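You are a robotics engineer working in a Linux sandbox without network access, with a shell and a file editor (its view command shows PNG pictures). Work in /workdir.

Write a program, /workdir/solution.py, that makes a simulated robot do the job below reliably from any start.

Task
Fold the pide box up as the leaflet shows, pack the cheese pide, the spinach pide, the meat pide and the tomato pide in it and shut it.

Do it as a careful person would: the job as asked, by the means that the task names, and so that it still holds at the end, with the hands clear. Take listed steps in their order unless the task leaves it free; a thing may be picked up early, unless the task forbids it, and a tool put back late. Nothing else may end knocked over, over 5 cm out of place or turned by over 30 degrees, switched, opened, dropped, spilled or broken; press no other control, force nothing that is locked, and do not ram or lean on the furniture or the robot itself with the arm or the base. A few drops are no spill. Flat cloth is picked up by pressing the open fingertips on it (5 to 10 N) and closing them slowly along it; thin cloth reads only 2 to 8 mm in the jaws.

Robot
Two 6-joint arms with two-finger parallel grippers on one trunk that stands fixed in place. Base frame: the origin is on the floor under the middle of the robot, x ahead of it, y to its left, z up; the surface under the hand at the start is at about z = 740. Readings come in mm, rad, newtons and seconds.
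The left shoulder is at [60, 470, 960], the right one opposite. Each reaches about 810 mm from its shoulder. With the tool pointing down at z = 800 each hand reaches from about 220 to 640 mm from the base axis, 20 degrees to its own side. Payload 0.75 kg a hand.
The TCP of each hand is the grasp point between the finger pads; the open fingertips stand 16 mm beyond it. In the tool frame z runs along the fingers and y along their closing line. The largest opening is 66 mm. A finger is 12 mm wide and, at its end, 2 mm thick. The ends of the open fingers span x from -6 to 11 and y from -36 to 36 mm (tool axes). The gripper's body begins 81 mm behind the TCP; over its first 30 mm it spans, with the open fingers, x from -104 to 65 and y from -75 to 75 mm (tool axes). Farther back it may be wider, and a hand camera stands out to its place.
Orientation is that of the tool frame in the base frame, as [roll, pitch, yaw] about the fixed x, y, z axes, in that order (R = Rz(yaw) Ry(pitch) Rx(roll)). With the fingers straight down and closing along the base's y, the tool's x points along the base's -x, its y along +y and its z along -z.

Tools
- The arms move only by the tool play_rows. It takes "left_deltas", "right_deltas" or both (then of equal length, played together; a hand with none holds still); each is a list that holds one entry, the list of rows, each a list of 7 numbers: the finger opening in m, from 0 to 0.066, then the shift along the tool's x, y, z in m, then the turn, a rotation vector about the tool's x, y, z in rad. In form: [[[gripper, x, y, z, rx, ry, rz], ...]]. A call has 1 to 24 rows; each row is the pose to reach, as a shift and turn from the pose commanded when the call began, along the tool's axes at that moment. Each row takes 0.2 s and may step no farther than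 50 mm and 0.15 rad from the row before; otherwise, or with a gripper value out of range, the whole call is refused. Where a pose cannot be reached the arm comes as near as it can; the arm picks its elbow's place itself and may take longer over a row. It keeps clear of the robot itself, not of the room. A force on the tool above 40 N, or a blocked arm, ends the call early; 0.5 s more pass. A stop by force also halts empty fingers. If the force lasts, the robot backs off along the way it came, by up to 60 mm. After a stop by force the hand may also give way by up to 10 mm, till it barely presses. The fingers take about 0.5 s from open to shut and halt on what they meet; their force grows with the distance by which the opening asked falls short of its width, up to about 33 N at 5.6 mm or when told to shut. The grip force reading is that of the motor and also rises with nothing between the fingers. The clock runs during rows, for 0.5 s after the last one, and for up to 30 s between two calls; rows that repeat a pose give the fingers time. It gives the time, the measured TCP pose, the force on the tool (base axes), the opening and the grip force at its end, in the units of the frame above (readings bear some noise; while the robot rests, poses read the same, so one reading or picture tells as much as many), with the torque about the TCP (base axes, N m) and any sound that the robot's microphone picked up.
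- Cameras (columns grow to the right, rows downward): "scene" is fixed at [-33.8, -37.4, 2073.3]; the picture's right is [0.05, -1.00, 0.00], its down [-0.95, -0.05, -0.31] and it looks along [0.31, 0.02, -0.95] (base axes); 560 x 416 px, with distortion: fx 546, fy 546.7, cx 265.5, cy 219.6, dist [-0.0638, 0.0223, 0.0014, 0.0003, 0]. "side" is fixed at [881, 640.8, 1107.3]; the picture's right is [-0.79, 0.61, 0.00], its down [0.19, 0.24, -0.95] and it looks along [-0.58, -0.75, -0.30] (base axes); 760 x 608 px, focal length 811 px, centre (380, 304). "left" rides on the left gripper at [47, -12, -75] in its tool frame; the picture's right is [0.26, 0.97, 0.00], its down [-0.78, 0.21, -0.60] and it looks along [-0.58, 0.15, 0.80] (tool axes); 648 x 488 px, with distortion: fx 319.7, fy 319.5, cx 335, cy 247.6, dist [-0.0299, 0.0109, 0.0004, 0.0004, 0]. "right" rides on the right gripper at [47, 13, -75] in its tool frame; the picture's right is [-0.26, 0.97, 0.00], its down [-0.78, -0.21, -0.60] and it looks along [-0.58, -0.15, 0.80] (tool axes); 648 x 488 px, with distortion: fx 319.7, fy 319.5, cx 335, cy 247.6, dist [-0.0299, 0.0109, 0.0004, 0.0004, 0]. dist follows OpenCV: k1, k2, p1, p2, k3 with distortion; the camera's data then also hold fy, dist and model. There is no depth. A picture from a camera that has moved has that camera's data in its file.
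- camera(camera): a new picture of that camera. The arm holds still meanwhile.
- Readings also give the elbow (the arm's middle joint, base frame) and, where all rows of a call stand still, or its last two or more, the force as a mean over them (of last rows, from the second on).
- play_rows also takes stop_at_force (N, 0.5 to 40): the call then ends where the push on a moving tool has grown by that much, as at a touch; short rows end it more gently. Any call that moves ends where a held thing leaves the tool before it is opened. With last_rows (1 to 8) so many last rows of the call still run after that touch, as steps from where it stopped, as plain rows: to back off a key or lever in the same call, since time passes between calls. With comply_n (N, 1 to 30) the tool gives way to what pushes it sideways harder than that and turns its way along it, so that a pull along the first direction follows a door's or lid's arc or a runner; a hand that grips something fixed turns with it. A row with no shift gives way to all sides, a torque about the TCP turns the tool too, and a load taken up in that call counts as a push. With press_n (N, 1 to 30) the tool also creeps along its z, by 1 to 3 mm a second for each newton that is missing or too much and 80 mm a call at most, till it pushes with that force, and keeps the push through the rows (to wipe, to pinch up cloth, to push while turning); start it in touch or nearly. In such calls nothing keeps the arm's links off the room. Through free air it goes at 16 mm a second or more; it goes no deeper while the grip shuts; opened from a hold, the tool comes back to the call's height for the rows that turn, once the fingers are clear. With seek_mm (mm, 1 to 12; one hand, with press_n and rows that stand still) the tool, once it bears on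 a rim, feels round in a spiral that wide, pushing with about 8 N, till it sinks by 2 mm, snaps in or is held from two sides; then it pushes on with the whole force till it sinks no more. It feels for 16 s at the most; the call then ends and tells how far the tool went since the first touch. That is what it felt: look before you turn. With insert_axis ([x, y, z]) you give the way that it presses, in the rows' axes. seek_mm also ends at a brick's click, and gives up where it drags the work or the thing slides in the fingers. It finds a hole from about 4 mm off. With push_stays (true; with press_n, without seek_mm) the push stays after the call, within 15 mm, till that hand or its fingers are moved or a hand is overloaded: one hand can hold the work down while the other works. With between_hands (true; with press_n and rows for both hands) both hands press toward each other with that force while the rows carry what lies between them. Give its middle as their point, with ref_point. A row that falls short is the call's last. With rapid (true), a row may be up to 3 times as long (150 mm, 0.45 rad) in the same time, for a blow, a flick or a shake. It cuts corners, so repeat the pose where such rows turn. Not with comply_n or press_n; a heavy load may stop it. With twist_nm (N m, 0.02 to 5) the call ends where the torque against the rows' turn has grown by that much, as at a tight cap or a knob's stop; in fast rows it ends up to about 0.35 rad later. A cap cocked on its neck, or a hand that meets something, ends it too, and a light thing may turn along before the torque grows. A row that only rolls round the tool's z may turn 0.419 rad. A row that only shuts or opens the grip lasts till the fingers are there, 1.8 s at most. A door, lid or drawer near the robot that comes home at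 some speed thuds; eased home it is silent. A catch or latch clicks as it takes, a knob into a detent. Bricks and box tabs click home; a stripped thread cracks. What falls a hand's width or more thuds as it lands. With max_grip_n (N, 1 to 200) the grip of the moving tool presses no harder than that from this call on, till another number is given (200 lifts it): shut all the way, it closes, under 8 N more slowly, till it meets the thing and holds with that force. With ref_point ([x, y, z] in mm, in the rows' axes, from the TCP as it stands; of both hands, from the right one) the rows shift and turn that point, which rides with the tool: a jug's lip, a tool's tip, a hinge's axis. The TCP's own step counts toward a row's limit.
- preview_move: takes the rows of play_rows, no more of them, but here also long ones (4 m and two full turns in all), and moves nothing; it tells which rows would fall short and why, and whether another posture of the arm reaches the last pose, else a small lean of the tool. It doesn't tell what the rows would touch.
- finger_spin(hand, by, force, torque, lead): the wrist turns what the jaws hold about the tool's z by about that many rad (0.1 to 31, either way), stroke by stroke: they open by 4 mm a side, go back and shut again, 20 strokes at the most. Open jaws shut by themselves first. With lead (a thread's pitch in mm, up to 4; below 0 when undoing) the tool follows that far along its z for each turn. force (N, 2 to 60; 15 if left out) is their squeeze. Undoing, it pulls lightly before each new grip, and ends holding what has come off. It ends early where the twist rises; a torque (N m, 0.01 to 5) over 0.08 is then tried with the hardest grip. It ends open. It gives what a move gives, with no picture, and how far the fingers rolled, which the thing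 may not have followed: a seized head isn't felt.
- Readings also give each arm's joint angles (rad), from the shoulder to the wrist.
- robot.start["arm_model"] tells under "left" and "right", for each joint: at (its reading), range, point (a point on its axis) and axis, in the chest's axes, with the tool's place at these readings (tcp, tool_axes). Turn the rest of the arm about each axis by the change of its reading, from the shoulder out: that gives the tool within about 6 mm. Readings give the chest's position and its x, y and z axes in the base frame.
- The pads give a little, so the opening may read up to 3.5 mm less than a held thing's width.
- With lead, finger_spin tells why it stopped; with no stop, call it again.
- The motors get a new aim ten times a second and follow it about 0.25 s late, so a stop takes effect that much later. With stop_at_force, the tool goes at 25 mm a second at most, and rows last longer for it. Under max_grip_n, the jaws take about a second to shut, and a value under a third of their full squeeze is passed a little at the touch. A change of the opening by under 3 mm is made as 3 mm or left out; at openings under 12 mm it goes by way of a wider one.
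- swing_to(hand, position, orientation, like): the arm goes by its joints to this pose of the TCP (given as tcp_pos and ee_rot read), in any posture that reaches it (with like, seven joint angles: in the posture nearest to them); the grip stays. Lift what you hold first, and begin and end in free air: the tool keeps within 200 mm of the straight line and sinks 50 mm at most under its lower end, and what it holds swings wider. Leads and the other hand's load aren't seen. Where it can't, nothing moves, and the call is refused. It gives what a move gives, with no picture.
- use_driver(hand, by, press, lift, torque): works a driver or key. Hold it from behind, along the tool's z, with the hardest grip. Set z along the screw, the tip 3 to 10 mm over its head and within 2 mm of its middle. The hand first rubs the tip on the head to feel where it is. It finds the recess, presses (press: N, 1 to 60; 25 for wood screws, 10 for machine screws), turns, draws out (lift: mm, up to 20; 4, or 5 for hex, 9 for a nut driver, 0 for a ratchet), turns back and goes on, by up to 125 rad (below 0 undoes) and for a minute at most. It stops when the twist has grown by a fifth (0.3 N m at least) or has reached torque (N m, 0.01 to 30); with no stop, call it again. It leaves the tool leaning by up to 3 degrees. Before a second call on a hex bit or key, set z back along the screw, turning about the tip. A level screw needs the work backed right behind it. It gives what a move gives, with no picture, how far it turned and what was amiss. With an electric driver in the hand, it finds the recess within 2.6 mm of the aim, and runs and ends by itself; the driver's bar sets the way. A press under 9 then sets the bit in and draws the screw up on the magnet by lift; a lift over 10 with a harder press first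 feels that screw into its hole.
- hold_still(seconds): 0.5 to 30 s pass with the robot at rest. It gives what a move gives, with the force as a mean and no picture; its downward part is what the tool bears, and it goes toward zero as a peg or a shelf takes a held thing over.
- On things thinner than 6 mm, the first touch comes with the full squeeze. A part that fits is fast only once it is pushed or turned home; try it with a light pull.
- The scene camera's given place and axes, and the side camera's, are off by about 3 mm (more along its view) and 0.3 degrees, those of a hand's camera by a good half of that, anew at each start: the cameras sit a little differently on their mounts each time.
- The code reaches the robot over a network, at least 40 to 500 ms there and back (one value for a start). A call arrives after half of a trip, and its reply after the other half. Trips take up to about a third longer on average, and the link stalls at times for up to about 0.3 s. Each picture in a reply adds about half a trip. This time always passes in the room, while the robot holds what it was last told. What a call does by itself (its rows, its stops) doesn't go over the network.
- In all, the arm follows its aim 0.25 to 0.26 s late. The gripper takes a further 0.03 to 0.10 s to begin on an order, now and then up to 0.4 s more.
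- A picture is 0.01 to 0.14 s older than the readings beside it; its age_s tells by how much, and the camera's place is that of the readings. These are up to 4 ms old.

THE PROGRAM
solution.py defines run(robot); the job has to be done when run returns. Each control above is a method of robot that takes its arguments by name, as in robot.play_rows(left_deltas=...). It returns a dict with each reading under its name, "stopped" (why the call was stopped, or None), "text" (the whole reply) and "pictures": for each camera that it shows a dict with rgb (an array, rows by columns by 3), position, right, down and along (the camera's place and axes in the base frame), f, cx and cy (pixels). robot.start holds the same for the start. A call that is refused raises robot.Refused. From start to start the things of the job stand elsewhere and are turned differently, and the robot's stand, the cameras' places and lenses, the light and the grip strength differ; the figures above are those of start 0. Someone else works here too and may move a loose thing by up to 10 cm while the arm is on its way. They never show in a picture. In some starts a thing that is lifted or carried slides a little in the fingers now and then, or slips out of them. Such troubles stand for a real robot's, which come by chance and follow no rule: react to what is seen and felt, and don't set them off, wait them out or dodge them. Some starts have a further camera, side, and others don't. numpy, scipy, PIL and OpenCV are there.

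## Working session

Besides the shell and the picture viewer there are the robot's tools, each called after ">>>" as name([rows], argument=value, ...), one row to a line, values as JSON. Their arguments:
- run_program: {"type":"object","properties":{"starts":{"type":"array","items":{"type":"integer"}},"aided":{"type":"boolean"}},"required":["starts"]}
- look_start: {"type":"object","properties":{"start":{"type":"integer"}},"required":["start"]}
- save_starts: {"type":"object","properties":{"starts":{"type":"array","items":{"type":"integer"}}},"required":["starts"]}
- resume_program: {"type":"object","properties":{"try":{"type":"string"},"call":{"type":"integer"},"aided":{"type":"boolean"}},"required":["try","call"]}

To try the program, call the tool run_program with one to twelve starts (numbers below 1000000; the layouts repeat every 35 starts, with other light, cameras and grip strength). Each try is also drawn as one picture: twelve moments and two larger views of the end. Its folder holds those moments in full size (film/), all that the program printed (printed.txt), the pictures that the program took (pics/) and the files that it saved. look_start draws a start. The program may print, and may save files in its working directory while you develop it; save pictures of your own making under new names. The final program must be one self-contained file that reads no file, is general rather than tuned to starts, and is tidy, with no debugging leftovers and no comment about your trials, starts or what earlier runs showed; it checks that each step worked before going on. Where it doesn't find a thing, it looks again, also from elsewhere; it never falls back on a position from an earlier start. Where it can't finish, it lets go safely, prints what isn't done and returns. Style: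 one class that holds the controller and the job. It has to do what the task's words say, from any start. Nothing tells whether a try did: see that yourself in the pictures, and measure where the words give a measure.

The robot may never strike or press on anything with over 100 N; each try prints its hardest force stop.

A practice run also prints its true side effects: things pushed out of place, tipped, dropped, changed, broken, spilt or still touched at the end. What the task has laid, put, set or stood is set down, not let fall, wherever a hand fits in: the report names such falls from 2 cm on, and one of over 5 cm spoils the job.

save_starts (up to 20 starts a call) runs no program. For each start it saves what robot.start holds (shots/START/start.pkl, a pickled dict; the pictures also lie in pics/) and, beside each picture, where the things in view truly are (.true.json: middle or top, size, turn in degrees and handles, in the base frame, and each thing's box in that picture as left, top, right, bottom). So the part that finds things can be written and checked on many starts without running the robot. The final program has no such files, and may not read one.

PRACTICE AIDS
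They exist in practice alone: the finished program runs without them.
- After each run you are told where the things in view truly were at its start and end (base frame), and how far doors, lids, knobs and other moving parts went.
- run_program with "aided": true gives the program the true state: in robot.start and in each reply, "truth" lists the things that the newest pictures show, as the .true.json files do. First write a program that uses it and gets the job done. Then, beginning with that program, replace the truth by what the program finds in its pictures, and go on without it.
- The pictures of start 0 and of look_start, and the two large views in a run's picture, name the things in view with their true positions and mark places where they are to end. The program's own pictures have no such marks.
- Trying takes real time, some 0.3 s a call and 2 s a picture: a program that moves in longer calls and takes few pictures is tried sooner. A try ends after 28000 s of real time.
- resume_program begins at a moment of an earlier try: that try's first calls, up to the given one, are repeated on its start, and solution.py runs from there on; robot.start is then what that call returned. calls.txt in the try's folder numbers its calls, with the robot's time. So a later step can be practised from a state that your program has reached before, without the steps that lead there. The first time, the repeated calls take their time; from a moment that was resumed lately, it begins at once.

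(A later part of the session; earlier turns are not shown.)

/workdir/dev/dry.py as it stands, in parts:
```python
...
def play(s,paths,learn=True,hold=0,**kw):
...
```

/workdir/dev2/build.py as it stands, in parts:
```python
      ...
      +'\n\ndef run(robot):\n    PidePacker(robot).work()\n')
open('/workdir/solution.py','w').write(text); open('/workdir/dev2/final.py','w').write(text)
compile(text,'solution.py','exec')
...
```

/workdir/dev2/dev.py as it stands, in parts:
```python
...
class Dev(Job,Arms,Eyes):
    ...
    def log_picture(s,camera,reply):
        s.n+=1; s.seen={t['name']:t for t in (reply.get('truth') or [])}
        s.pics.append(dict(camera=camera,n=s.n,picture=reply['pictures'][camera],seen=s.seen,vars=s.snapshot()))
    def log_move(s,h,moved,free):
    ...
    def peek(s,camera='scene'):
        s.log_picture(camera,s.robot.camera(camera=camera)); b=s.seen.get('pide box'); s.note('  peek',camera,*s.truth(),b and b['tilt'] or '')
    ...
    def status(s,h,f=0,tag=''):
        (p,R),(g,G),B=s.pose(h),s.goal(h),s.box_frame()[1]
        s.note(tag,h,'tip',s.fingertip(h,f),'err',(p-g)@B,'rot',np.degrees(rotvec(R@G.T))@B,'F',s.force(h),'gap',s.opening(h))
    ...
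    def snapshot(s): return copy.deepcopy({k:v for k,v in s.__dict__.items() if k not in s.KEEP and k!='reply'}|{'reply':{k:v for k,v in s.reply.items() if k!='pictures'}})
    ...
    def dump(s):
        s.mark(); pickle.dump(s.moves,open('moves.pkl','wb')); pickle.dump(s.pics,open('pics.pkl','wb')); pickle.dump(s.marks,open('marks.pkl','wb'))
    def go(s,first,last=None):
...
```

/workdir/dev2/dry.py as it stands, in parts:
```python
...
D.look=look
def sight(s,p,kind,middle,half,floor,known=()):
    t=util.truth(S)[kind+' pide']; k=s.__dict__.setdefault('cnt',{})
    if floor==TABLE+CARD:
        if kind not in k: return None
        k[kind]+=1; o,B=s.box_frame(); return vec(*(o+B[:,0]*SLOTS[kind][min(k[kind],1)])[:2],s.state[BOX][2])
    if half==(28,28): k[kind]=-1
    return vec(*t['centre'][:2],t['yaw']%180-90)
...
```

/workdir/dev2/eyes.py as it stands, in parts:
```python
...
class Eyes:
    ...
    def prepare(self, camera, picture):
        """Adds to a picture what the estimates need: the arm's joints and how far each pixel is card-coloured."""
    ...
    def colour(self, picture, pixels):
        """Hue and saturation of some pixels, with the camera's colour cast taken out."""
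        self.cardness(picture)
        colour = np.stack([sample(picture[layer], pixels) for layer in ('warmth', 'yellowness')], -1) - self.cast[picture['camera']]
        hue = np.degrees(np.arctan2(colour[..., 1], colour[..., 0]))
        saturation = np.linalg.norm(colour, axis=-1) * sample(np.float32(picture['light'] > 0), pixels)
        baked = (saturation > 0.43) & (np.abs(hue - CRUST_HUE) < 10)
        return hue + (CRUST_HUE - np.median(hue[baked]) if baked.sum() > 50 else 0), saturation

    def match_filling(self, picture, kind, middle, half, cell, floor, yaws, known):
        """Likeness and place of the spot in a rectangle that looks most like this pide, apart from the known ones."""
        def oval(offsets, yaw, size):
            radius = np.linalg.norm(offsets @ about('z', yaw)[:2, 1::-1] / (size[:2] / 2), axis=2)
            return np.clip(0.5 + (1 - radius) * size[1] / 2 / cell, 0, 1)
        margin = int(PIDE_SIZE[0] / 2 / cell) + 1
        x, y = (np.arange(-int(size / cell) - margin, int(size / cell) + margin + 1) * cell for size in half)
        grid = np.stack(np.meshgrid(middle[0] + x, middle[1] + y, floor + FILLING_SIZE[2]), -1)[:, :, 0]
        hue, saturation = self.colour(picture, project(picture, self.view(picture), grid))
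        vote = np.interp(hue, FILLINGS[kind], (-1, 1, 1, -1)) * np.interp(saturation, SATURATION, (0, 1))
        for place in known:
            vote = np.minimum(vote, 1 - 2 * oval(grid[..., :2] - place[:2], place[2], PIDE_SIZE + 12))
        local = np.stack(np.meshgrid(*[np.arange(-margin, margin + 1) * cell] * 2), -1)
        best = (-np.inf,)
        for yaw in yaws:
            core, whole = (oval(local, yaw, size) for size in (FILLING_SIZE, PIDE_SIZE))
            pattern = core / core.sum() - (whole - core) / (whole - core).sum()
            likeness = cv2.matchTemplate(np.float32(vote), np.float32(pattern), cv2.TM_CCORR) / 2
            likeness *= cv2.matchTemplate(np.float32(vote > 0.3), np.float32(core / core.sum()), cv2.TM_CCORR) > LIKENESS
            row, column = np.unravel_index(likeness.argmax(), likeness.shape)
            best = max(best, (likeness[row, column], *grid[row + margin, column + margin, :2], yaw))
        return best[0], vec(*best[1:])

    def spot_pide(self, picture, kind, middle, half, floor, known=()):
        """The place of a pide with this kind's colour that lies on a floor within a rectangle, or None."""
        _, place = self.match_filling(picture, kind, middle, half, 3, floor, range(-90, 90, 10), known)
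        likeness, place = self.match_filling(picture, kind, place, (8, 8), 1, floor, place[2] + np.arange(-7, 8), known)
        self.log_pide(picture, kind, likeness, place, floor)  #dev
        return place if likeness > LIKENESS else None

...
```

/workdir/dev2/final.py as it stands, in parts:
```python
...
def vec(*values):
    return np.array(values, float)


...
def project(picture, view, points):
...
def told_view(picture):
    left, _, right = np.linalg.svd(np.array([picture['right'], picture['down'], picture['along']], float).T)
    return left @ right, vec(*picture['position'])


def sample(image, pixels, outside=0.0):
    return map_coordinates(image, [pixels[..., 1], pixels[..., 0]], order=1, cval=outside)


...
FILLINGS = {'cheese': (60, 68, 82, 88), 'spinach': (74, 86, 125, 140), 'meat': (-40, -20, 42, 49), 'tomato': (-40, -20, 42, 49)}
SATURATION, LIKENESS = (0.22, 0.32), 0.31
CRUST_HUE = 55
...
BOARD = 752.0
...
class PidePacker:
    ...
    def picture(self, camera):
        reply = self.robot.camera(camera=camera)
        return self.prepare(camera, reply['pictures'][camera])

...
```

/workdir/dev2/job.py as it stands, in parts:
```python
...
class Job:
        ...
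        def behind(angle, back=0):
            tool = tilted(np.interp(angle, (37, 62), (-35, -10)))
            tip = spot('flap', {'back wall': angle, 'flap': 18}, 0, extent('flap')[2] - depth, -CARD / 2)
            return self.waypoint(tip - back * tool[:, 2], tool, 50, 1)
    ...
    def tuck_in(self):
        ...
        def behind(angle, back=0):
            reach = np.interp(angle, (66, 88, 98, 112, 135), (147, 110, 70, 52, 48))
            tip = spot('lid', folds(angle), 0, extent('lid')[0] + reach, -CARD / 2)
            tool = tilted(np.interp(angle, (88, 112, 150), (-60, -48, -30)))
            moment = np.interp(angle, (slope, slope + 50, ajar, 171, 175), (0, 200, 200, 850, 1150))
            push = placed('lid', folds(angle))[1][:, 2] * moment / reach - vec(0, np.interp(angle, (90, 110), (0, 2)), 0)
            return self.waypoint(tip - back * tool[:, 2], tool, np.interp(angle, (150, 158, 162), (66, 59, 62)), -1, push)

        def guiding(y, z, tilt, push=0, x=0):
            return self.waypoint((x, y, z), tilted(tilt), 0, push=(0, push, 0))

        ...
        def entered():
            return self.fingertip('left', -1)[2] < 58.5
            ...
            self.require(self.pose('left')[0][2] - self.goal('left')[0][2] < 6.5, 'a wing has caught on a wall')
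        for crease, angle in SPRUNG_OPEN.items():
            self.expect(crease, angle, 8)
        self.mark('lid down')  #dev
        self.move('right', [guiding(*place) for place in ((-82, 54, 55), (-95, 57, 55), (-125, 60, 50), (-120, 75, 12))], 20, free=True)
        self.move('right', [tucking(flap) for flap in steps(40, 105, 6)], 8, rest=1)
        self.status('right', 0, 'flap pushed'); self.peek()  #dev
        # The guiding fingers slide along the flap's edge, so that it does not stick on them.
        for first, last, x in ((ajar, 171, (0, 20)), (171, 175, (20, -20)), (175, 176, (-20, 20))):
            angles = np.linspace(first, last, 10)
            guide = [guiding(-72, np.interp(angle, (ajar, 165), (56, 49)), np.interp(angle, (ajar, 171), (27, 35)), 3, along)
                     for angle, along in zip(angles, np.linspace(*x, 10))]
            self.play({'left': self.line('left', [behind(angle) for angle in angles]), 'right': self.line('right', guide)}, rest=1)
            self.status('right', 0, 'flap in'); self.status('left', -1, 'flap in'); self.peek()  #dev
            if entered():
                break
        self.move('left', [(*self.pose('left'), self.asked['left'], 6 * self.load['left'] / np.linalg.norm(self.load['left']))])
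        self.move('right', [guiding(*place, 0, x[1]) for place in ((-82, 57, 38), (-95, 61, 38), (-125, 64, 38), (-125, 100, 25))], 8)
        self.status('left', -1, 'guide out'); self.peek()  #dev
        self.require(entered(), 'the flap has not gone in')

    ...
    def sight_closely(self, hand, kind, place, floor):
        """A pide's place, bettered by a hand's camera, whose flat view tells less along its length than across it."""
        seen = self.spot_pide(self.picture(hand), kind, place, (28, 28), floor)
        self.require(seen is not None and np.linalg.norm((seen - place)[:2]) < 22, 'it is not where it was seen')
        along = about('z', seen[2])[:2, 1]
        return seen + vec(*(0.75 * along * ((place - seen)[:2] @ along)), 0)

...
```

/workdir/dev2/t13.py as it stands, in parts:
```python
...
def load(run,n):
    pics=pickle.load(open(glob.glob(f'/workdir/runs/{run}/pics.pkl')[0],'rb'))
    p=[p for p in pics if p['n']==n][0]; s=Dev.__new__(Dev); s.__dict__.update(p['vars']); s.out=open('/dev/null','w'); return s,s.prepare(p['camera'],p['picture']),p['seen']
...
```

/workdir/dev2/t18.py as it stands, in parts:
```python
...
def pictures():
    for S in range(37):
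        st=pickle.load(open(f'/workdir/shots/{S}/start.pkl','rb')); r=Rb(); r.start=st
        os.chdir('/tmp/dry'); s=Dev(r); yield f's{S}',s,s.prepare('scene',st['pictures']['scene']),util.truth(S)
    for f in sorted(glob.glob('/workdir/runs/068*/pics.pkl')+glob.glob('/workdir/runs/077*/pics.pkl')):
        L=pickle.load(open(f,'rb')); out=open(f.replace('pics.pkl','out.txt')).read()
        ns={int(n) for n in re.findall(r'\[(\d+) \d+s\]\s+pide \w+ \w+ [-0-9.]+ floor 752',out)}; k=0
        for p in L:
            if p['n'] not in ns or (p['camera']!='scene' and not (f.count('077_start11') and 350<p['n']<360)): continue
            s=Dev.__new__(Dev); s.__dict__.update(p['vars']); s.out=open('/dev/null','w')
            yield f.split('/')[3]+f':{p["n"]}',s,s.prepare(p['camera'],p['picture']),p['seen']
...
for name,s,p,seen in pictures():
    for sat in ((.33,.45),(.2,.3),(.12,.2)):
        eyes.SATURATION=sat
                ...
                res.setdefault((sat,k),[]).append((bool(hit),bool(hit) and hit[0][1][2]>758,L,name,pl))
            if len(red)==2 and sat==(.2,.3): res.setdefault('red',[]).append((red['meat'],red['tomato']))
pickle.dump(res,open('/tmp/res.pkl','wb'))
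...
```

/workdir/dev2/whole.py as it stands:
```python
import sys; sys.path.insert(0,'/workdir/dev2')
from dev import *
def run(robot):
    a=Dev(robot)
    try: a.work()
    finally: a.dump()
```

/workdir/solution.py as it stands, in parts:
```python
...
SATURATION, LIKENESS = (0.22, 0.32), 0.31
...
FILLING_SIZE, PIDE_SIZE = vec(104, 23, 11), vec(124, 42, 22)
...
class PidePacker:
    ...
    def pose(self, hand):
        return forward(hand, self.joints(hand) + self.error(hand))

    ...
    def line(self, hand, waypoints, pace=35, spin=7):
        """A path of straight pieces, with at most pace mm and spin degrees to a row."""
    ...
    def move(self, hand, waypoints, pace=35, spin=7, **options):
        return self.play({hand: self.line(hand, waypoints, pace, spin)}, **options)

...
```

View /tmp/v.png

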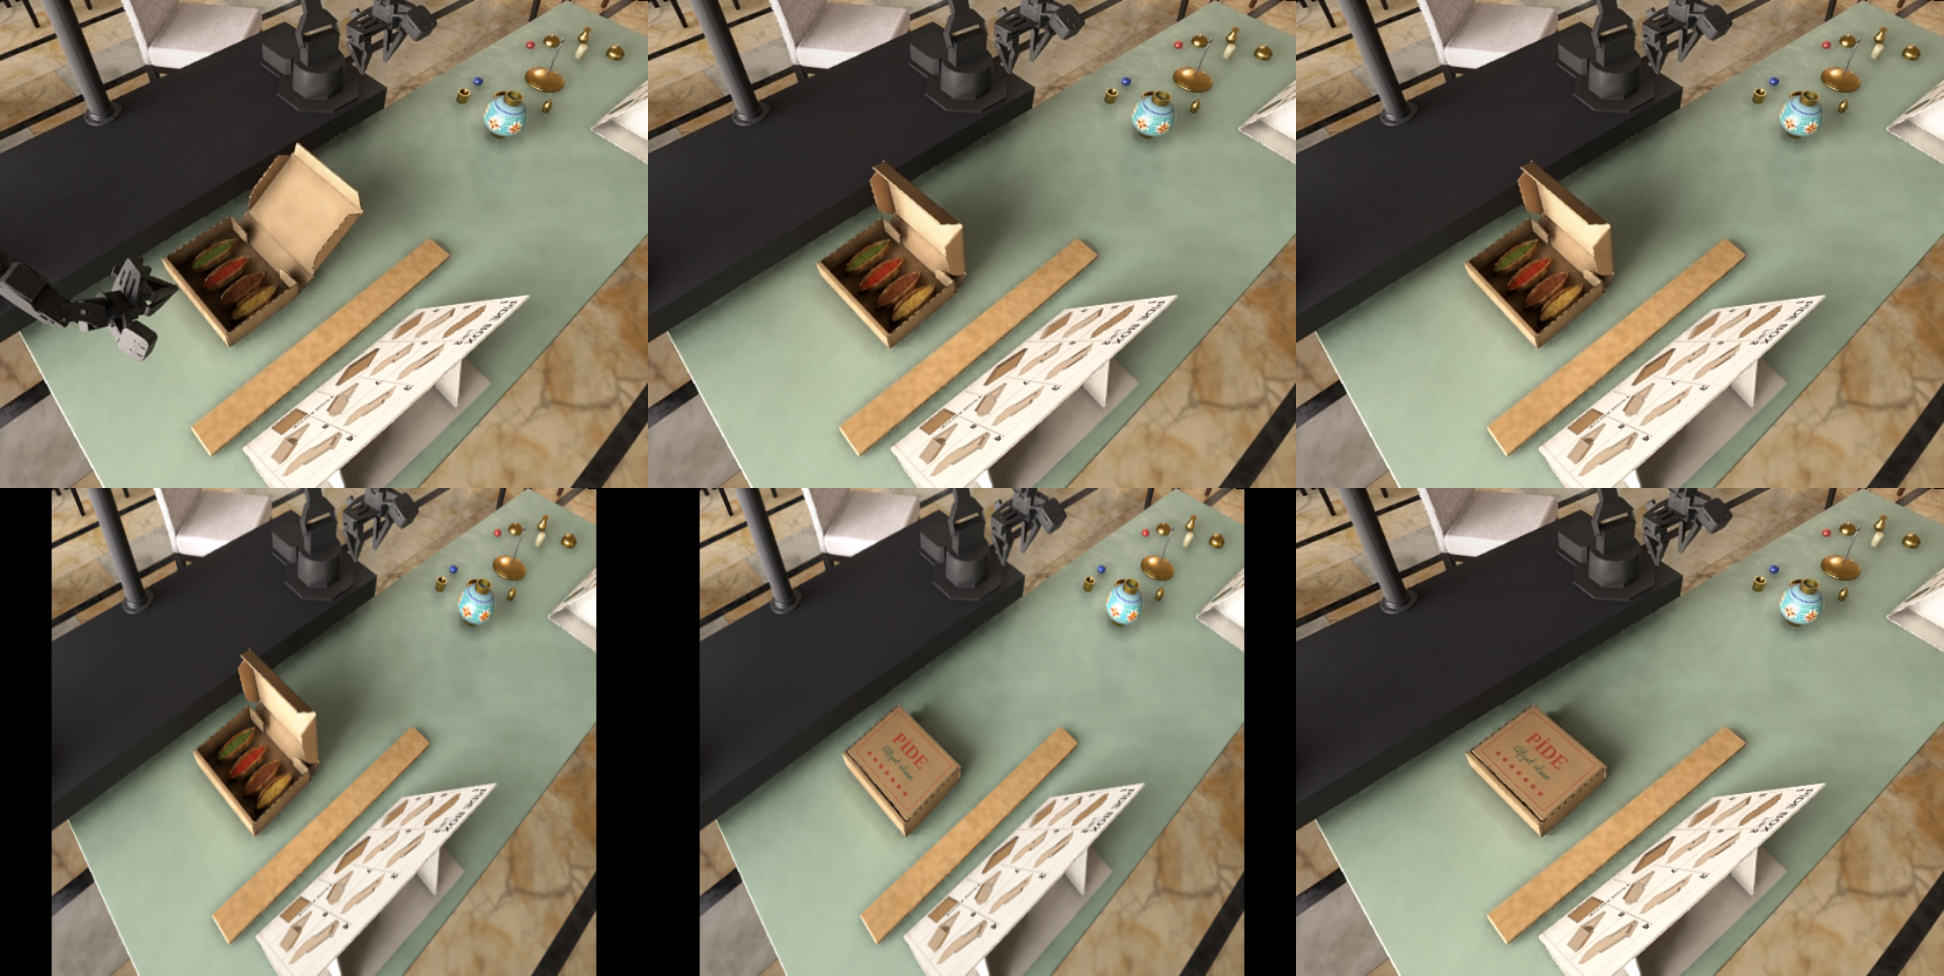

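```bash
cd /workdir/dev2; python - <<'E'
s=open('eyes.py').read()
s=s.replace('''        """Hue and saturation of some pixels, with the camera's colour cast taken out."""''','''        """Hue and saturation of some pixels, with the camera's colour cast taken out, and whether they are in view."""''')
s=s.replace('''        saturation = np.linalg.norm(colour, axis=-1) * sample(np.float32(picture['light'] > 0), pixels)
        baked = (saturation > 0.43) & (np.abs(hue - CRUST_HUE) < 10)
        return hue + (CRUST_HUE - np.median(hue[baked]) if baked.sum() > 50 else 0), saturation
''','''        saturation, shown = np.linalg.norm(colour, axis=-1), sample(np.float32(picture['light'] > 0), pixels)
        baked = (saturation * shown > 0.43) & (np.abs(hue - CRUST_HUE) < 10)
        return hue + (CRUST_HUE - np.median(hue[baked]) if baked.sum() > 50 else 0), saturation, shown
''')
s=s.replace('''    def match_filling(self, picture, kind, middle, half, cell, floor, yaws, known):
        """Likeness and place of the spot in a rectangle that looks most like this pide, apart from the known ones."""
''','''    def match_filling(self, picture, kind, middle, half, cell, floor, yaws, known, glare=False):
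        """Likeness and place of the spot in a rectangle that looks most like this pide, apart from the known ones.

        Where glare is allowed for, grey counts as filling too: the filling shines and the crust does not."""
''')
s=s.replace('''        hue, saturation = self.colour(picture, project(picture, self.view(picture), grid))
        vote = np.interp(hue, FILLINGS[kind], (-1, 1, 1, -1)) * np.interp(saturation, SATURATION, (0, 1))
''','''        hue, saturation, shown = self.colour(picture, project(picture, self.view(picture), grid))
        vivid = np.interp(saturation, SATURATION, (0, 1))
        vote = shown * (vivid * np.interp(hue, FILLINGS[kind], (-1, 1, 1, -1)) + (1 - vivid) * glare)
''')
s=s.replace('''    def spot_pide(self, picture, kind, middle, half, floor, known=()):''','''    def spot_pide(self, picture, kind, middle, half, floor, known=(), glare=False):''')
s=s.replace("range(-90, 90, 10), known)","range(-90, 90, 10), known, glare)").replace("np.arange(-7, 8), known)","np.arange(-7, 8), known, glare)")
open('eyes.py','w').write(s)
E
cat > t19.py <<'E'
import sys,pickle,glob,json; sys.path[:0]=['.','/workdir/dev']
from dev import *
R=[]
for f in sorted(glob.glob('/workdir/runs/068*/pics.pkl')+glob.glob('/workdir/runs/077*/pics.pkl')):
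    L=pickle.load(open(f,'rb')); out=open(f.replace('pics.pkl','out.txt')).read()
    ns={int(n):(k,vec(*map(float,pl.split()))) for n,k,pl in re.findall(r'\[(\d+) \d+s\]\s+pide (\w+) (?:left|right) [-0-9.]+ floor 752 \[(.*?)\]',out)}
    for p in L:
        if p['n'] not in ns or p['n']%2: continue
        k,pl=ns[p['n']]; t=p['seen'].get(k+' pide')
        if not t or np.linalg.norm(pl[:2]-t['centre'][:2])>40: continue
        s=Dev.__new__(Dev); s.__dict__.update(p['vars']); s.out=open('/dev/null','w'); P=s.prepare(p['camera'],p['picture']); row=[]
        for g in (0,1):
            _,q=s.match_filling(P,k,vec(*t['centre'][:2])+(5,5),(28,28),3,BOARD,range(-90,90,10),(),g)
            l,q=s.match_filling(P,k,q,(8,8),1,BOARD,q[2]+np.arange(-7,8),(),g)
            e=q-vec(*t['centre'][:2],t['yaw']-90); e[2]=(e[2]+90)%180-90; row+=[l,*e]
        R.append((k,row))
np.set_printoptions(precision=2)
for k in FILLINGS:
    A=np.array([r for n,r in R if n==k]); print(k,len(A),'\n mean',A.mean(0),'\n sd',A.std(0),'\n min',A.min(0),'\n max',A.max(0))
E
time python t19.py
cat > t20.py <<'E'
import sys,pickle,glob,json; sys.path[:0]=['.','/workdir/dev']
from dev import *
class E(Eyes):
    def view(s,p,state=None): return told_view(p)
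    def open_view(s,p): return np.ones(p['rgb'].shape[:2])
    def cardness(s,p): pass
e=E(); e.cast={'left':vec(0,0)}
for n in (355,357,373,375,391,393,395):
    p=json.load(open(f'/workdir/runs/081_start55/pics/{n}_left.json')); p['rgb']=cv2.imread(f'/workdir/runs/081_start55/pics/{n}_left.png')[...,::-1]; p['camera']='left'
    rgb=cv2.GaussianBlur(p['rgb'].astype(np.float32),(0,0),.8)+4; p['warmth'],p['yellowness'],p['light']=np.log(rgb[...,0]/rgb[...,1]),np.log(rgb[...,1]/rgb[...,2]),rgb.mean(2)
    for g in (0,1):
        _,q=e.match_filling(p,'spinach',vec(585,57),(50,50),3,BOARD,range(-90,90,10),(),g); l,q=e.match_filling(p,'spinach',q,(8,8),1,BOARD,q[2]+np.arange(-7,8),(),g); print(n,g,round(l,2),q,end='   ')
    print()
E
python t20.py
```

```text
cheese 27 
 mean [ 0.75  2.33  0.22  0.3   0.85  2.37 -1.56  0.07] 
 sd [0.1  4.29 3.88 0.76 0.06 4.27 3.84 0.77] 
 min [ 0.5  -6.   -5.   -1.    0.72 -6.   -8.   -1.  ] 
 max [0.89 8.   8.   2.   0.92 8.   6.   2.  ]
spinach 15 
 mean [ 0.67 -1.87 -2.   12.2   0.91  2.33 -0.07  0.33] 
 sd [ 0.29 11.38 12.01 29.35  0.02  2.7   6.08  0.47] 
 min [  0.   -30.   -30.    -1.     0.86  -2.    -8.     0.  ] 
 max [ 0.94  7.    8.   87.    0.94  6.    8.    1.  ]
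meat 21 
 mean [0.91 2.1  5.48 0.43 0.91 2.1  5.48 0.43] 
 sd [0.01 3.79 3.46 0.66 0.01 3.79 3.46 0.66] 
 min [ 0.89 -4.    1.   -1.    0.89 -4.    1.   -1.  ] 
 max [ 0.93 10.   11.    1.    0.93 10.   11.    1.  ]
tomato 9 
 mean [ 0.86 -2.    5.56  0.11  0.86 -2.    5.67  0.11] 
 sd [0.01 4.55 4.17 0.99 0.01 4.55 4.03 0.99] 
 min [ 0.85 -8.    0.   -1.    0.85 -8.    0.   -1.  ] 
 max [ 0.87  3.   12.    2.    0.87  3.   12.    2.  ]
355 0 0.64 [586.  55.  -2.]   355 1 0.91 [586.  51.  -2.]   
357 0 0.0 [529.   1.  87.]   357 1 0.87 [586.  49.  -2.]   
373 0 0.63 [586.  54.  -1.]   373 1 0.9 [586.  51.  -2.]   
375 0 0.0 [529.   1.  87.]   375 1 0.87 [586.  49.  -2.]   
391 0 0.64 [586.  55.  -1.]   391 1 0.9 [586.  52.  -2.]   
393 0 0.0 [529.   1.  87.]   393 1 0.87 [586.  49.  -2.]   
395 0 0.0 [529.   1.  87.]   395 1 0.82 [585.  48.  -2.]   
real	0m12.864s
user	0m11.389s
sys	0m1.504s
```

```bash
cd /workdir/dev2; python - <<'E'
s=open('eyes.py').read()
s=s.replace('''        for place in known:
            vote = np.minimum(vote, 1 - 2 * oval(grid[..., :2] - place[:2], place[2], PIDE_SIZE + 12))
''','''        taken = np.zeros(vote.shape, np.float32)
        for place in known:
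            np.maximum(taken, oval(grid[..., :2] - place[:2], place[2], PIDE_SIZE + 12), taken)
''')
s=s.replace('''            likeness = cv2.matchTemplate(np.float32(vote), np.float32(pattern), cv2.TM_CCORR) / 2
            likeness *= cv2.matchTemplate(np.float32(vote > 0.3), np.float32(core / core.sum()), cv2.TM_CCORR) > LIKENESS
''','''            likeness = (cv2.matchTemplate(np.float32(vote * (1 - taken)), np.float32(pattern / 2), cv2.TM_CCORR)
                        - cv2.matchTemplate(taken, np.float32(core / core.sum()), cv2.TM_CCORR))
''')
open('eyes.py','w').write(s)
s=open('job.py').read()
s=s.replace("seen = self.spot_pide(self.picture(hand), kind, place, (28, 28), floor)","seen = self.spot_pide(self.picture(hand), kind, place, (28, 28), floor, glare=True)")
s=s.replace("(slope, slope + 50, ajar, 171, 175), (0, 200, 200, 850, 1150))","(slope, slope + 50, ajar, 168, 176), (0, 200, 200, 500, 1100))")
a=s.index("        for first, last, x in ((ajar, 171"); b=s.index("        self.move('right', [guiding(*place, 0, x[1])")
s=s[:a]+'''        for first, last, x in ((ajar, 168, (0, 28)), (168, 172, (28, -12)), (172, 176, (-12, 28))):
            angles = np.linspace(first, last, 14)
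            guide = [guiding(-72, np.interp(angle, (ajar, 165), (56, 49)), np.interp(angle, (ajar, 168), (27, 35)), 3, along)
                     for angle, along in zip(angles, np.linspace(*x, 14))]
            with suppress(RuntimeError):
                self.play({'left': self.line('left', [behind(angle) for angle in angles]), 'right': self.line('right', guide)}, rest=1)
            self.status('right', 0, 'flap in'); self.status('left', -1, 'flap in'); self.peek()  #dev
            if entered():
                break
        self.move('left', [(*self.pose('left'), self.asked['left'], behind(165)[3])])
'''+s[b:]
open('job.py','w').write(s)
s=open('dry.py').read().replace("floor,known=()):","floor,known=(),glare=False):"); open('dry.py','w').write(s)
s=open('t18.py').read().replace("((.33,.45),(.2,.3),(.12,.2))","((.22,.32),)").replace("sat==(.2,.3)","True"); open('t18.py','w').write(s)
E
cat > t21.py <<'E'
import sys,pickle,glob,json; sys.path[:0]=['.','/workdir/dev']
from dev import *
class E(Eyes):
    def view(s,p,state=None): return told_view(p)
    def open_view(s,p): return np.ones(p['rgb'].shape[:2])
    def cardness(s,p): pass
e=E(); e.cast={'right':vec(0,0)}
for d in sorted(glob.glob('/workdir/runs/081*')):
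  for f in sorted(glob.glob(d+'/pics/[345]*_right.json')):
    p=json.load(open(f)); 
    if not (abs(p['along'][0]-.58)<.08 and abs(p['along'][2]+.8)<.06 and abs(p['position'][2]-980)<15): continue
    p['rgb']=cv2.imread(f[:-4]+'png')[...,::-1]; p['camera']='right'
    rgb=cv2.GaussianBlur(p['rgb'].astype(np.float32),(0,0),.8)+4; p['warmth'],p['yellowness'],p['light']=np.log(rgb[...,0]/rgb[...,1]),np.log(rgb[...,1]/rgb[...,2]),rgb.mean(2)
    known=[]; print(f[22:38],end=' ')
    for k in FILLINGS:
        _,q=e.match_filling(p,k,vec(p['position'][0]+115,p['position'][1]-13),(100,50),3,743,range(-90,90,10),known); l,q=e.match_filling(p,k,q,(8,8),1,743,q[2]+np.arange(-7,8),known)
        if l>LIKENESS: known.append(q)
        print(k[:2],f'{l:.2f}',int(q[0]-p['position'][0]-115),end='  ')
    print()
E
(python t18.py > /tmp/t18.txt 2>&1 &) ; cp whole.py /workdir/solution.py; timeout 500 python dry.py 0 2>&1 | grep -v grip | tail -8; python t21.py; sleep 20; cat /tmp/t18.txt
```

```text
The box is folded, packed and shut.
time 741.1999999999997 calls 286
t53/pics/322_rig ch 0.87 34  sp 0.04 -10  me 0.05 98  to 0.05 98  
t53/pics/330_rig ch 0.85 81  sp 0.04 -3  me 0.04 -4  to 0.04 -4  
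t53/pics/335_rig ch 0.86 76  sp 0.06 -6  me 0.06 -7  to 0.06 -7  
t53/pics/360_rig ch 0.85 79  sp 0.89 -6  me 0.00 -81  to 0.00 -81  
t53/pics/368_rig ch 0.84 80  sp 0.93 -71  me 0.04 -5  to 0.04 -5  
t53/pics/373_rig ch 0.85 79  sp 0.93 -72  me 0.04 -5  to 0.04 -5  
t53/pics/397_rig ch 0.85 80  sp 0.92 -71  me 0.87 -1  to -0.03 43  
t53/pics/405_rig ch 0.85 80  sp 0.92 -72  me 0.83 34  to 0.02 -11  
t53/pics/410_rig ch 0.86 80  sp 0.92 -72  me 0.83 34  to 0.03 -11  
t53/pics/434_rig ch 0.85 80  sp 0.94 -71  me 0.89 -17  to 0.82 34  
t54/pics/300_rig ch 0.06 -1  sp 0.06 -1  me 0.08 103  to 0.08 103  
t54/pics/324_rig ch 0.90 38  sp 0.06 -1  me 0.14 102  to 0.14 102  
t54/pics/353_rig ch 0.89 45  sp 0.06 1  me 0.05 104  to 0.05 104  
t54/pics/361_rig ch 0.86 85  sp 0.07 2  me 0.07 1  to 0.07 1  
t54/pics/366_rig ch 0.87 83  sp 0.08 -1  me 0.08 -3  to 0.08 -3  
t54/pics/389_rig ch 0.87 83  sp 0.92 -6  me 0.02 -64  to 0.02 -64  
t54/pics/397_rig ch 0.88 82  sp 0.95 -70  me 0.08 0  to 0.08 0  
t54/pics/402_rig ch 0.86 86  sp 0.95 -66  me 0.08 -1  to 0.08 -1  
t54/pics/426_rig ch 0.87 85  sp 0.95 -68  me 0.85 4  to -0.05 42  
t54/pics/434_rig ch 0.85 85  sp 0.94 -70  me 0.82 40  to 0.06 0  
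t54/pics/439_rig ch 0.86 82  sp 0.94 -72  me 0.81 37  to 0.06 -3  
t54/pics/463_rig ch 0.86 86  sp 0.95 -68  me 0.85 -12  to 0.78 40  
t55/pics/314_rig ch 0.10 -10  sp 0.10 -10  me 0.10 -10  to 0.10 -10  
t55/pics/338_rig ch 0.88 30  sp 0.11 -14  me 0.07 89  to 0.07 89  
t55/pics/346_rig ch 0.87 71  sp 0.10 -11  me 0.10 -11  to 0.10 -11  
t55/pics/351_rig ch 0.87 63  sp 0.10 -12  me 0.10 -12  to 0.10 -12  
t55/pics/369_rig ch 0.87 66  sp 0.11 -14  me 0.11 -14  to 0.11 -14  
t55/pics/387_rig ch 0.86 66  sp 0.09 -13  me 0.09 -13  to 0.09 -13  
t55/pics/407_rig ch 0.87 64  sp 0.09 -13  me 0.09 -13  to 0.09 -13  
t57/pics/314_rig ch 0.85 37  sp 0.08 -3  me 0.08 -4  to 0.08 -4  
t57/pics/322_rig ch 0.82 84  sp 0.08 -2  me 0.08 -2  to 0.08 -2  
t57/pics/327_rig ch 0.82 82  sp 0.10 -5  me 0.10 -5  to 0.10 -5  
t57/pics/351_rig ch 0.82 82  sp 0.90 -6  me 0.00 -81  to 0.00 -81  
t57/pics/359_rig ch 0.83 84  sp 0.94 -70  me 0.08 -4  to 0.08 -4  
t57/pics/364_rig ch 0.83 78  sp 0.93 -75  me 0.09 -5  to 0.09 -5  
t57/pics/401_rig ch 0.82 83  sp 0.94 -71  me 0.82 0  to -0.04 41  
t57/pics/409_rig ch 0.83 80  sp 0.94 -75  me 0.78 32  to 0.08 -7  
t57/pics/414_rig ch 0.84 82  sp 0.94 -72  me 0.73 34  to 0.09 -7  
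t57/pics/438_rig ch 0.83 82  sp 0.93 -72  me 0.89 -21  to 0.78 34  
```

```bash
cd /workdir/dev2; sleep 45; cat /tmp/t18.txt; python - <<'E'
s=open('dev.py').read()
s=s.replace("picture=reply['pictures'][camera],seen=s.seen,vars=s.snapshot()))","picture={k:v for k,v in reply['pictures'][camera].items() if k!='rgb'},seen=s.seen,vars=s.snapshot()))")
open('dev.py','w').write(s)
E
cp whole.py /workdir/solution.py; pgrep -fa t18; cat crop.py
```

```text
71 ratio [1.81 1.92 2.08 2.43]
((0.22, 0.32), 'cheese') 12 true [(0.7, '077_start11:290'), (0.71, '077_start11:270'), (0.8, '068_start7:274')] 0.845 false [(0.59, '068_start6:343', [613.0, 97.0, 30.0]), (0.58, '068_start6:363', [612.0, 99.0, 30.0]), (0.58, '068_start6:323', [612.0, 99.0, 30.0]), (0.28, 's29', [575.0, -8.0, 9.0])]
((0.22, 0.32), 'spinach') 24 true [(0.75, '077_start11:270'), (0.75, '077_start11:290'), (0.75, '077_start11:320')] 0.87 false [(0.28, 's29', [574.0, -4.0, 9.0]), (0.27, 's17', [532.0, 24.0, -4.0]), (0.27, '077_start11:350', [536.0, -92.0, 1.0]), (0.27, '077_start11:320', [536.0, -92.0, 1.0])]
((0.22, 0.32), 'meat') 89 true [(0.42, '077_start11:388'), (0.43, '077_start11:270'), (0.43, '077_start11:320')] 0.75 false [(0.28, 's29', [573.0, 4.0, 8.0]), (0.28, '077_start14:361', [218.0, -38.0, 34.0]), (0.26, 's34', [530.0, 259.0, -5.0]), (0.26, 's22', [522.0, -87.0, 6.0])]
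import sys,glob,pickle,cv2,numpy as np
sys.path.insert(0,'/workdir/dev2')
from dev import *
d=sorted(glob.glob(f'/workdir/runs/*{sys.argv[1]}'))[-1]; ns=[int(x) for x in sys.argv[2].split(',')]; cols=int(sys.argv[3]) if len(sys.argv)>3 else 2
w=int(sys.argv[4]) if len(sys.argv)>4 else 560; box=[int(x) for x in sys.argv[5].split(',')] if len(sys.argv)>5 else (160,130,360,280)
P={p['n']:p for p in pickle.load(open(d+'/pics.pkl','rb'))}; ims=[]
for n in ns:
    p=P[n]; im=p['picture']['rgb'][:,:,::-1]
    im=im[box[1]:box[3],box[0]:box[2]] if p['camera']=='scene' else im[::-1,::-1]
    im=cv2.resize(im,(w,w*3//4),interpolation=cv2.INTER_CUBIC); cv2.putText(im,f"{n} {p['camera']}",(4,16),0,.5,(0,0,255),1); ims.append(im)
while len(ims)%cols: ims.append(ims[0]*0)
cv2.imwrite('/tmp/v.png',np.vstack([np.hstack(ims[i:i+cols]) for i in range(0,len(ims),cols)]))
```

>>> run_program(starts=[23,27,28,31,33,51,52,45,37,39,61,64], aided=true)

```text
start 23: the program ran to its end; ended at 661 s after 338 calls; force stops 0; side effects: none; picture: runs/082_start23/film.png
truly, at the start (base frame, mm): pide box middle [298.0, -56.0, 741.0], turned -13.0 degrees; cheese pide middle [557.0, 206.0, 763.0], turned -85.0 degrees; pide box inside top [298.0, -54.0, 743.0], turned -13.0 degrees; spinach pide middle [563.0, 52.0, 762.0], turned -90.0 degrees; meat pide middle [568.0, -102.0, 762.0], turned -86.0 degrees; tomato pide middle [573.0, -256.0, 763.0], turned -91.0 degrees; pide box right front ear middle [405.0, -196.0, 741.0], turned to -0.0 degrees (shut 90.0, open 0.0); pide box lid middle [347.0, 155.0, 741.0], turned to 0.0 degrees (shut 90.0, open 0.0); pide box back wall middle [323.0, 52.0, 741.0], turned to -0.0 degrees (shut 90.0, open 0.0); pide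 box right side middle [430.0, -86.0, 741.0], turned to 0.0 degrees (shut 90.0, open 0.0); pide box left lid wing middle [225.0, 186.0, 741.0], turned to 0.0 degrees (shut 90.0, open 0.0); pide box lid flap middle [370.0, 254.0, 741.0], turned to 0.0 degrees (shut 90.0, open 0.0); pide box front wall middle [273.0, -164.0, 741.0], turned to -0.0 degrees (shut 90.0, open 0.0); pide box wall top middle [267.0, -190.0, 741.0], turned to -0.0 degrees (shut 90.0, open 0.0); pide box inner wall middle [261.0, -216.0, 741.0], turned to -0.0 degrees (shut 90.0, open 0.0); pide box right lid wing middle [470.0, 130.0, 741.0], turned to 0.0 degrees (shut 90.0, open 0.0)
truly, at the end (base frame, mm): pide box middle [327.0, -32.0, 741.0], turned -1.0 degrees; cheese pide middle [557.0, 206.0, 763.0], turned -85.0 degrees; pide box inside top [327.0, -31.0, 743.0], turned -1.0 degrees; spinach pide middle [563.0, 52.0, 762.0], turned -90.0 degrees; meat pide middle [568.0, -102.0, 762.0], turned -86.0 degrees; tomato pide middle [573.0, -256.0, 763.0], turned -91.0 degrees; pide box lid flap middle [332.0, 232.0, 889.0], turned to -2.1 degrees (shut 90.0, open 0.0); mosaic lamp shade middle [420.0, 650.0, 799.0], turned -90.0 degrees; pide box left lid wing middle [211.0, 150.0, 837.0], turned to 47.7 degrees (shut 90.0, open 0.0); pide box wall top middle [325.0, -116.0, 790.0], turned to 87.1 degrees (shut 90.0, open 0.0); pide box lid middle [330.0, 154.0, 825.0], turned to -0.4 degrees (shut 90.0, open 0.0); pide box left front ear middle [243.0, -114.0, 765.0], turned to 89.6 degrees (shut 90.0, open 0.0); pide box front wall middle [325.0, -119.0, 766.0], turned to 89.4 degrees (shut 90.0, open 0.0); pide box inner wall middle [325.0, -112.0, 766.0], turned to 92.1 degrees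 (shut 90.0, open 0.0); pide box right front ear middle [407.0, -117.0, 765.0], turned to 89.6 degrees (shut 90.0, open 0.0); pide box right lid wing middle [436.0, 142.0, 841.0], turned to 92.6 degrees (shut 90.0, open 0.0)
truly, parts that move: pide box right front ear turns from 90 (shut) to 0 (open) degrees: -0 at the start, -21.8 to 154.6 on the way, 89.6 at the end; pide box lid turns from 90 (shut) to 0 (open) degrees: 0 at the start, -1.5 to 14.3 on the way, -0.4 at the end; pide box back wall turns from 90 (shut) to 0 (open) degrees: -0 at the start, -0.7 to 89.9 on the way, 40.2 at the end; pide box right side turns from 90 (shut) to 0 (open) degrees: 0 at the start, 0 to 142.9 on the way, 91.3 at the end; pide box left lid wing turns from 90 (shut) to 0 (open) degrees: 0 at the start, -0.3 to 92.7 on the way, 47.7 at the end; pide box lid flap turns from 90 (shut) to 0 (open) degrees: 0 at the start, -18.3 to 46.2 on the way, -2.1 at the end; pide box front wall turns from 90 (shut) to 0 (open) degrees: -0 at the start, -0.2 to 90.6 on the way, 89.4 at the end; pide box wall top turns from 90 (shut) to 0 (open) degrees: -0 at the start, -1.3 to 90.6 on the way, 87.1 at the end
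Could not fold the near wing: the near wing is not in the jaws
Could not fold the near wing: the near wing is not in the jaws
Could not fold the near wing: the near wing is not in the jaws
Could not fold the near wing: the near wing is not in the jaws
Not done: fold the near wing; fold the flap; pack the cheese pide; pack the spinach pide; pack the meat pide; pack the tomato pide; shut the lid

start 27: the program ran to its end; ended at 1217 s after 543 calls; force stops 0; side effects: none; picture: runs/082_start27/film.png
truly, at the start (base frame, mm): pide box middle [317.0, -50.0, 741.0], turned 9.0 degrees; cheese pide middle [566.0, 306.0, 763.0], turned -85.0 degrees; pide box inside top [317.0, -48.0, 743.0], turned 9.0 degrees; spinach pide middle [570.0, 152.0, 762.0], turned -90.0 degrees; meat pide middle [574.0, -2.0, 762.0], turned -86.0 degrees; tomato pide middle [578.0, -156.0, 763.0], turned -91.0 degrees; pide box wall top middle [340.0, -186.0, 741.0], turned to -0.0 degrees (shut 90.0, open 0.0); pide box front wall middle [335.0, -159.0, 741.0], turned to -0.0 degrees (shut 90.0, open 0.0); pide box inner wall middle [344.0, -213.0, 741.0], turned to -0.0 degrees (shut 90.0, open 0.0); pide box right front ear middle [469.0, -139.0, 741.0], turned to -0.0 degrees (shut 90.0, open 0.0); pide box right lid wing middle [405.0, 187.0, 741.0], turned to 0.0 degrees (shut 90.0, open 0.0); pide box lid middle [281.0, 163.0, 741.0], turned to 0.0 degrees (shut 90.0, open 0.0); pide box right back ear middle [433.0, 81.0, 741.0], turned to 0.0 degrees (shut 90.0, open 0.0); pide box right side middle [451.0, -28.0, 741.0], turned to 0.0 degrees (shut 90.0, open 0.0); pide box lid flap middle [265.0, 263.0, 741.0], turned to 0.0 degrees (shut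 90.0, open 0.0); pide box left front ear middle [202.0, -183.0, 741.0], turned to -0.0 degrees (shut 90.0, open 0.0)
truly, at the end (base frame, mm): pide box middle [338.0, -18.0, 741.0], turned 2.0 degrees; cheese pide middle [413.0, -7.0, 754.0], turned -91.0 degrees; pide box inside top [338.0, -16.0, 743.0], turned 2.0 degrees; spinach pide middle [264.0, -11.0, 753.0], turned -90.0 degrees; meat pide middle [371.0, -6.0, 753.0], turned -90.0 degrees; tomato pide middle [316.0, -12.0, 754.0], turned -90.0 degrees; pide box wall top middle [340.0, -101.0, 790.0], turned to 89.0 degrees (shut 90.0, open 0.0); pide box left front ear middle [258.0, -103.0, 765.0], turned to 89.6 degrees (shut 90.0, open 0.0); mosaic lamp shade middle [420.0, 700.0, 799.0], turned -90.0 degrees; pide box front wall middle [340.0, -105.0, 766.0], turned to 89.5 degrees (shut 90.0, open 0.0); pide box inner wall middle [340.0, -98.0, 766.0], turned to 91.2 degrees (shut 90.0, open 0.0); pide box lid flap middle [340.0, -93.0, 763.0], turned to 83.7 degrees (shut 90.0, open 0.0); pide box right front ear middle [422.0, -99.0, 765.0], turned to 89.6 degrees (shut 90.0, open 0.0); pide box left side middle [227.0, -21.0, 766.0], turned to 91.2 degrees (shut 90.0, open 0.0); pide box lid middle [338.0, -11.0, 786.0], turned to 94.7 degrees (shut 90.0, open 0.0); pide box left lid wing middle [232.0, -16.0, 768.0], turned to 92.7 degrees (shut 90.0, open 0.0)
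truly, parts that move: pide box wall top turns from 90 (shut) to 0 (open) degrees: -0 at the start, -0.7 to 90.5 on the way, 89 at the end; pide box front wall turns from 90 (shut) to 0 (open) degrees: -0 at the start, -0.3 to 90.7 on the way, 89.5 at the end; pide box inner wall turns from 90 (shut) to 0 (open) degrees: -0 at the start, -0 to 123.8 on the way, 91.2 at the end; pide box right front ear turns from 90 (shut) to 0 (open) degrees: -0 at the start, -22.3 to 154.6 on the way, 89.6 at the end; pide box right lid wing turns from 90 (shut) to 0 (open) degrees: 0 at the start, 0 to 172 on the way, 93.6 at the end; pide box lid turns from 90 (shut) to 0 (open) degrees: 0 at the start, -0.8 to 94.8 on the way, 94.7 at the end; pide box right back ear turns from 90 (shut) to 0 (open) degrees: 0 at the start, -22 to 146.3 on the way, 89.5 at the end; pide box right side turns from 90 (shut) to 0 (open) degrees: 0 at the start, -0.1 to 144 on the way, 91.1 at the end
Could not fold and lock the front wall: the tabs have not clicked
The box is folded, packed and shut.

start 28: the program ran to its end; ended at 877 s after 446 calls; force stops 0; side effects: none; picture: runs/082_start28/film.png
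truly, at the start (base frame, mm): pide box middle [342.0, -70.0, 741.0], turned 5.0 degrees; cheese pide middle [567.0, 263.0, 763.0], turned -86.0 degrees; pide box inside top [341.0, -68.0, 743.0], turned 5.0 degrees; spinach pide middle [568.0, 109.0, 762.0], turned -91.0 degrees; meat pide middle [570.0, -45.0, 762.0], turned -87.0 degrees; tomato pide middle [571.0, -199.0, 763.0], turned -92.0 degrees; mosaic lamp shade middle [420.0, 700.0, 799.0], turned -90.0 degrees; brass shade ring middle [350.0, 820.0, 747.0], turned -90.0 degrees; pide box front wall middle [351.0, -180.0, 741.0], turned to -0.0 degrees (shut 90.0, open 0.0); pide box wall top middle [353.0, -208.0, 741.0], turned to -0.0 degrees (shut 90.0, open 0.0); pide box inner wall middle [355.0, -234.0, 741.0], turned to -0.0 degrees (shut 90.0, open 0.0); pide box left side middle [206.0, -81.0, 741.0], turned to 0.0 degrees (shut 90.0, open 0.0); pide box left front ear middle [216.0, -193.0, 741.0], turned to -0.0 degrees (shut 90.0, open 0.0); pide box back wall middle [333.0, 41.0, 741.0], turned to -0.0 degrees (shut 90.0, open 0.0); pide box right side middle [477.0, -59.0, 741.0], turned to 0.0 degrees (shut 90.0, open 0.0); pide box right front ear middle [486.0, -171.0, 741.0], turned to -0.0 degrees (shut 90.0, open 0.0)
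truly, at the end (base frame, mm): pide box middle [337.0, -8.0, 741.0], turned 0.0 degrees; cheese pide middle [410.0, -3.0, 754.0], turned -92.0 degrees; pide box inside top [337.0, -6.0, 743.0], turned 0.0 degrees; spinach pide middle [259.0, -2.0, 753.0], turned -90.0 degrees; meat pide middle [368.0, 0.0, 753.0], turned -91.0 degrees; tomato pide middle [314.0, -6.0, 754.0], turned -90.0 degrees; pide box wall top middle [337.0, -92.0, 790.0], turned to 84.8 degrees (shut 90.0, open 0.0); mosaic lamp shade middle [420.0, 700.0, 799.0], turned -90.0 degrees; pide box left front ear middle [256.0, -92.0, 765.0], turned to 89.6 degrees (shut 90.0, open 0.0); pide box front wall middle [337.0, -95.0, 766.0], turned to 89.4 degrees (shut 90.0, open 0.0); pide box inner wall middle [337.0, -88.0, 767.0], turned to 94.4 degrees (shut 90.0, open 0.0); pide box lid flap middle [337.0, -83.0, 763.0], turned to 84.8 degrees (shut 90.0, open 0.0); pide box right front ear middle [419.0, -91.0, 765.0], turned to 89.6 degrees (shut 90.0, open 0.0); pide box left back ear middle [253.0, 75.0, 765.0], turned to 89.5 degrees (shut 90.0, open 0.0); pide box back wall middle [337.0, 80.0, 766.0], turned to 87.5 degrees (shut 90.0, open 0.0); pide box left side middle [226.0, -9.0, 766.0], turned to 91.2 degrees (shut 90.0, open 0.0)
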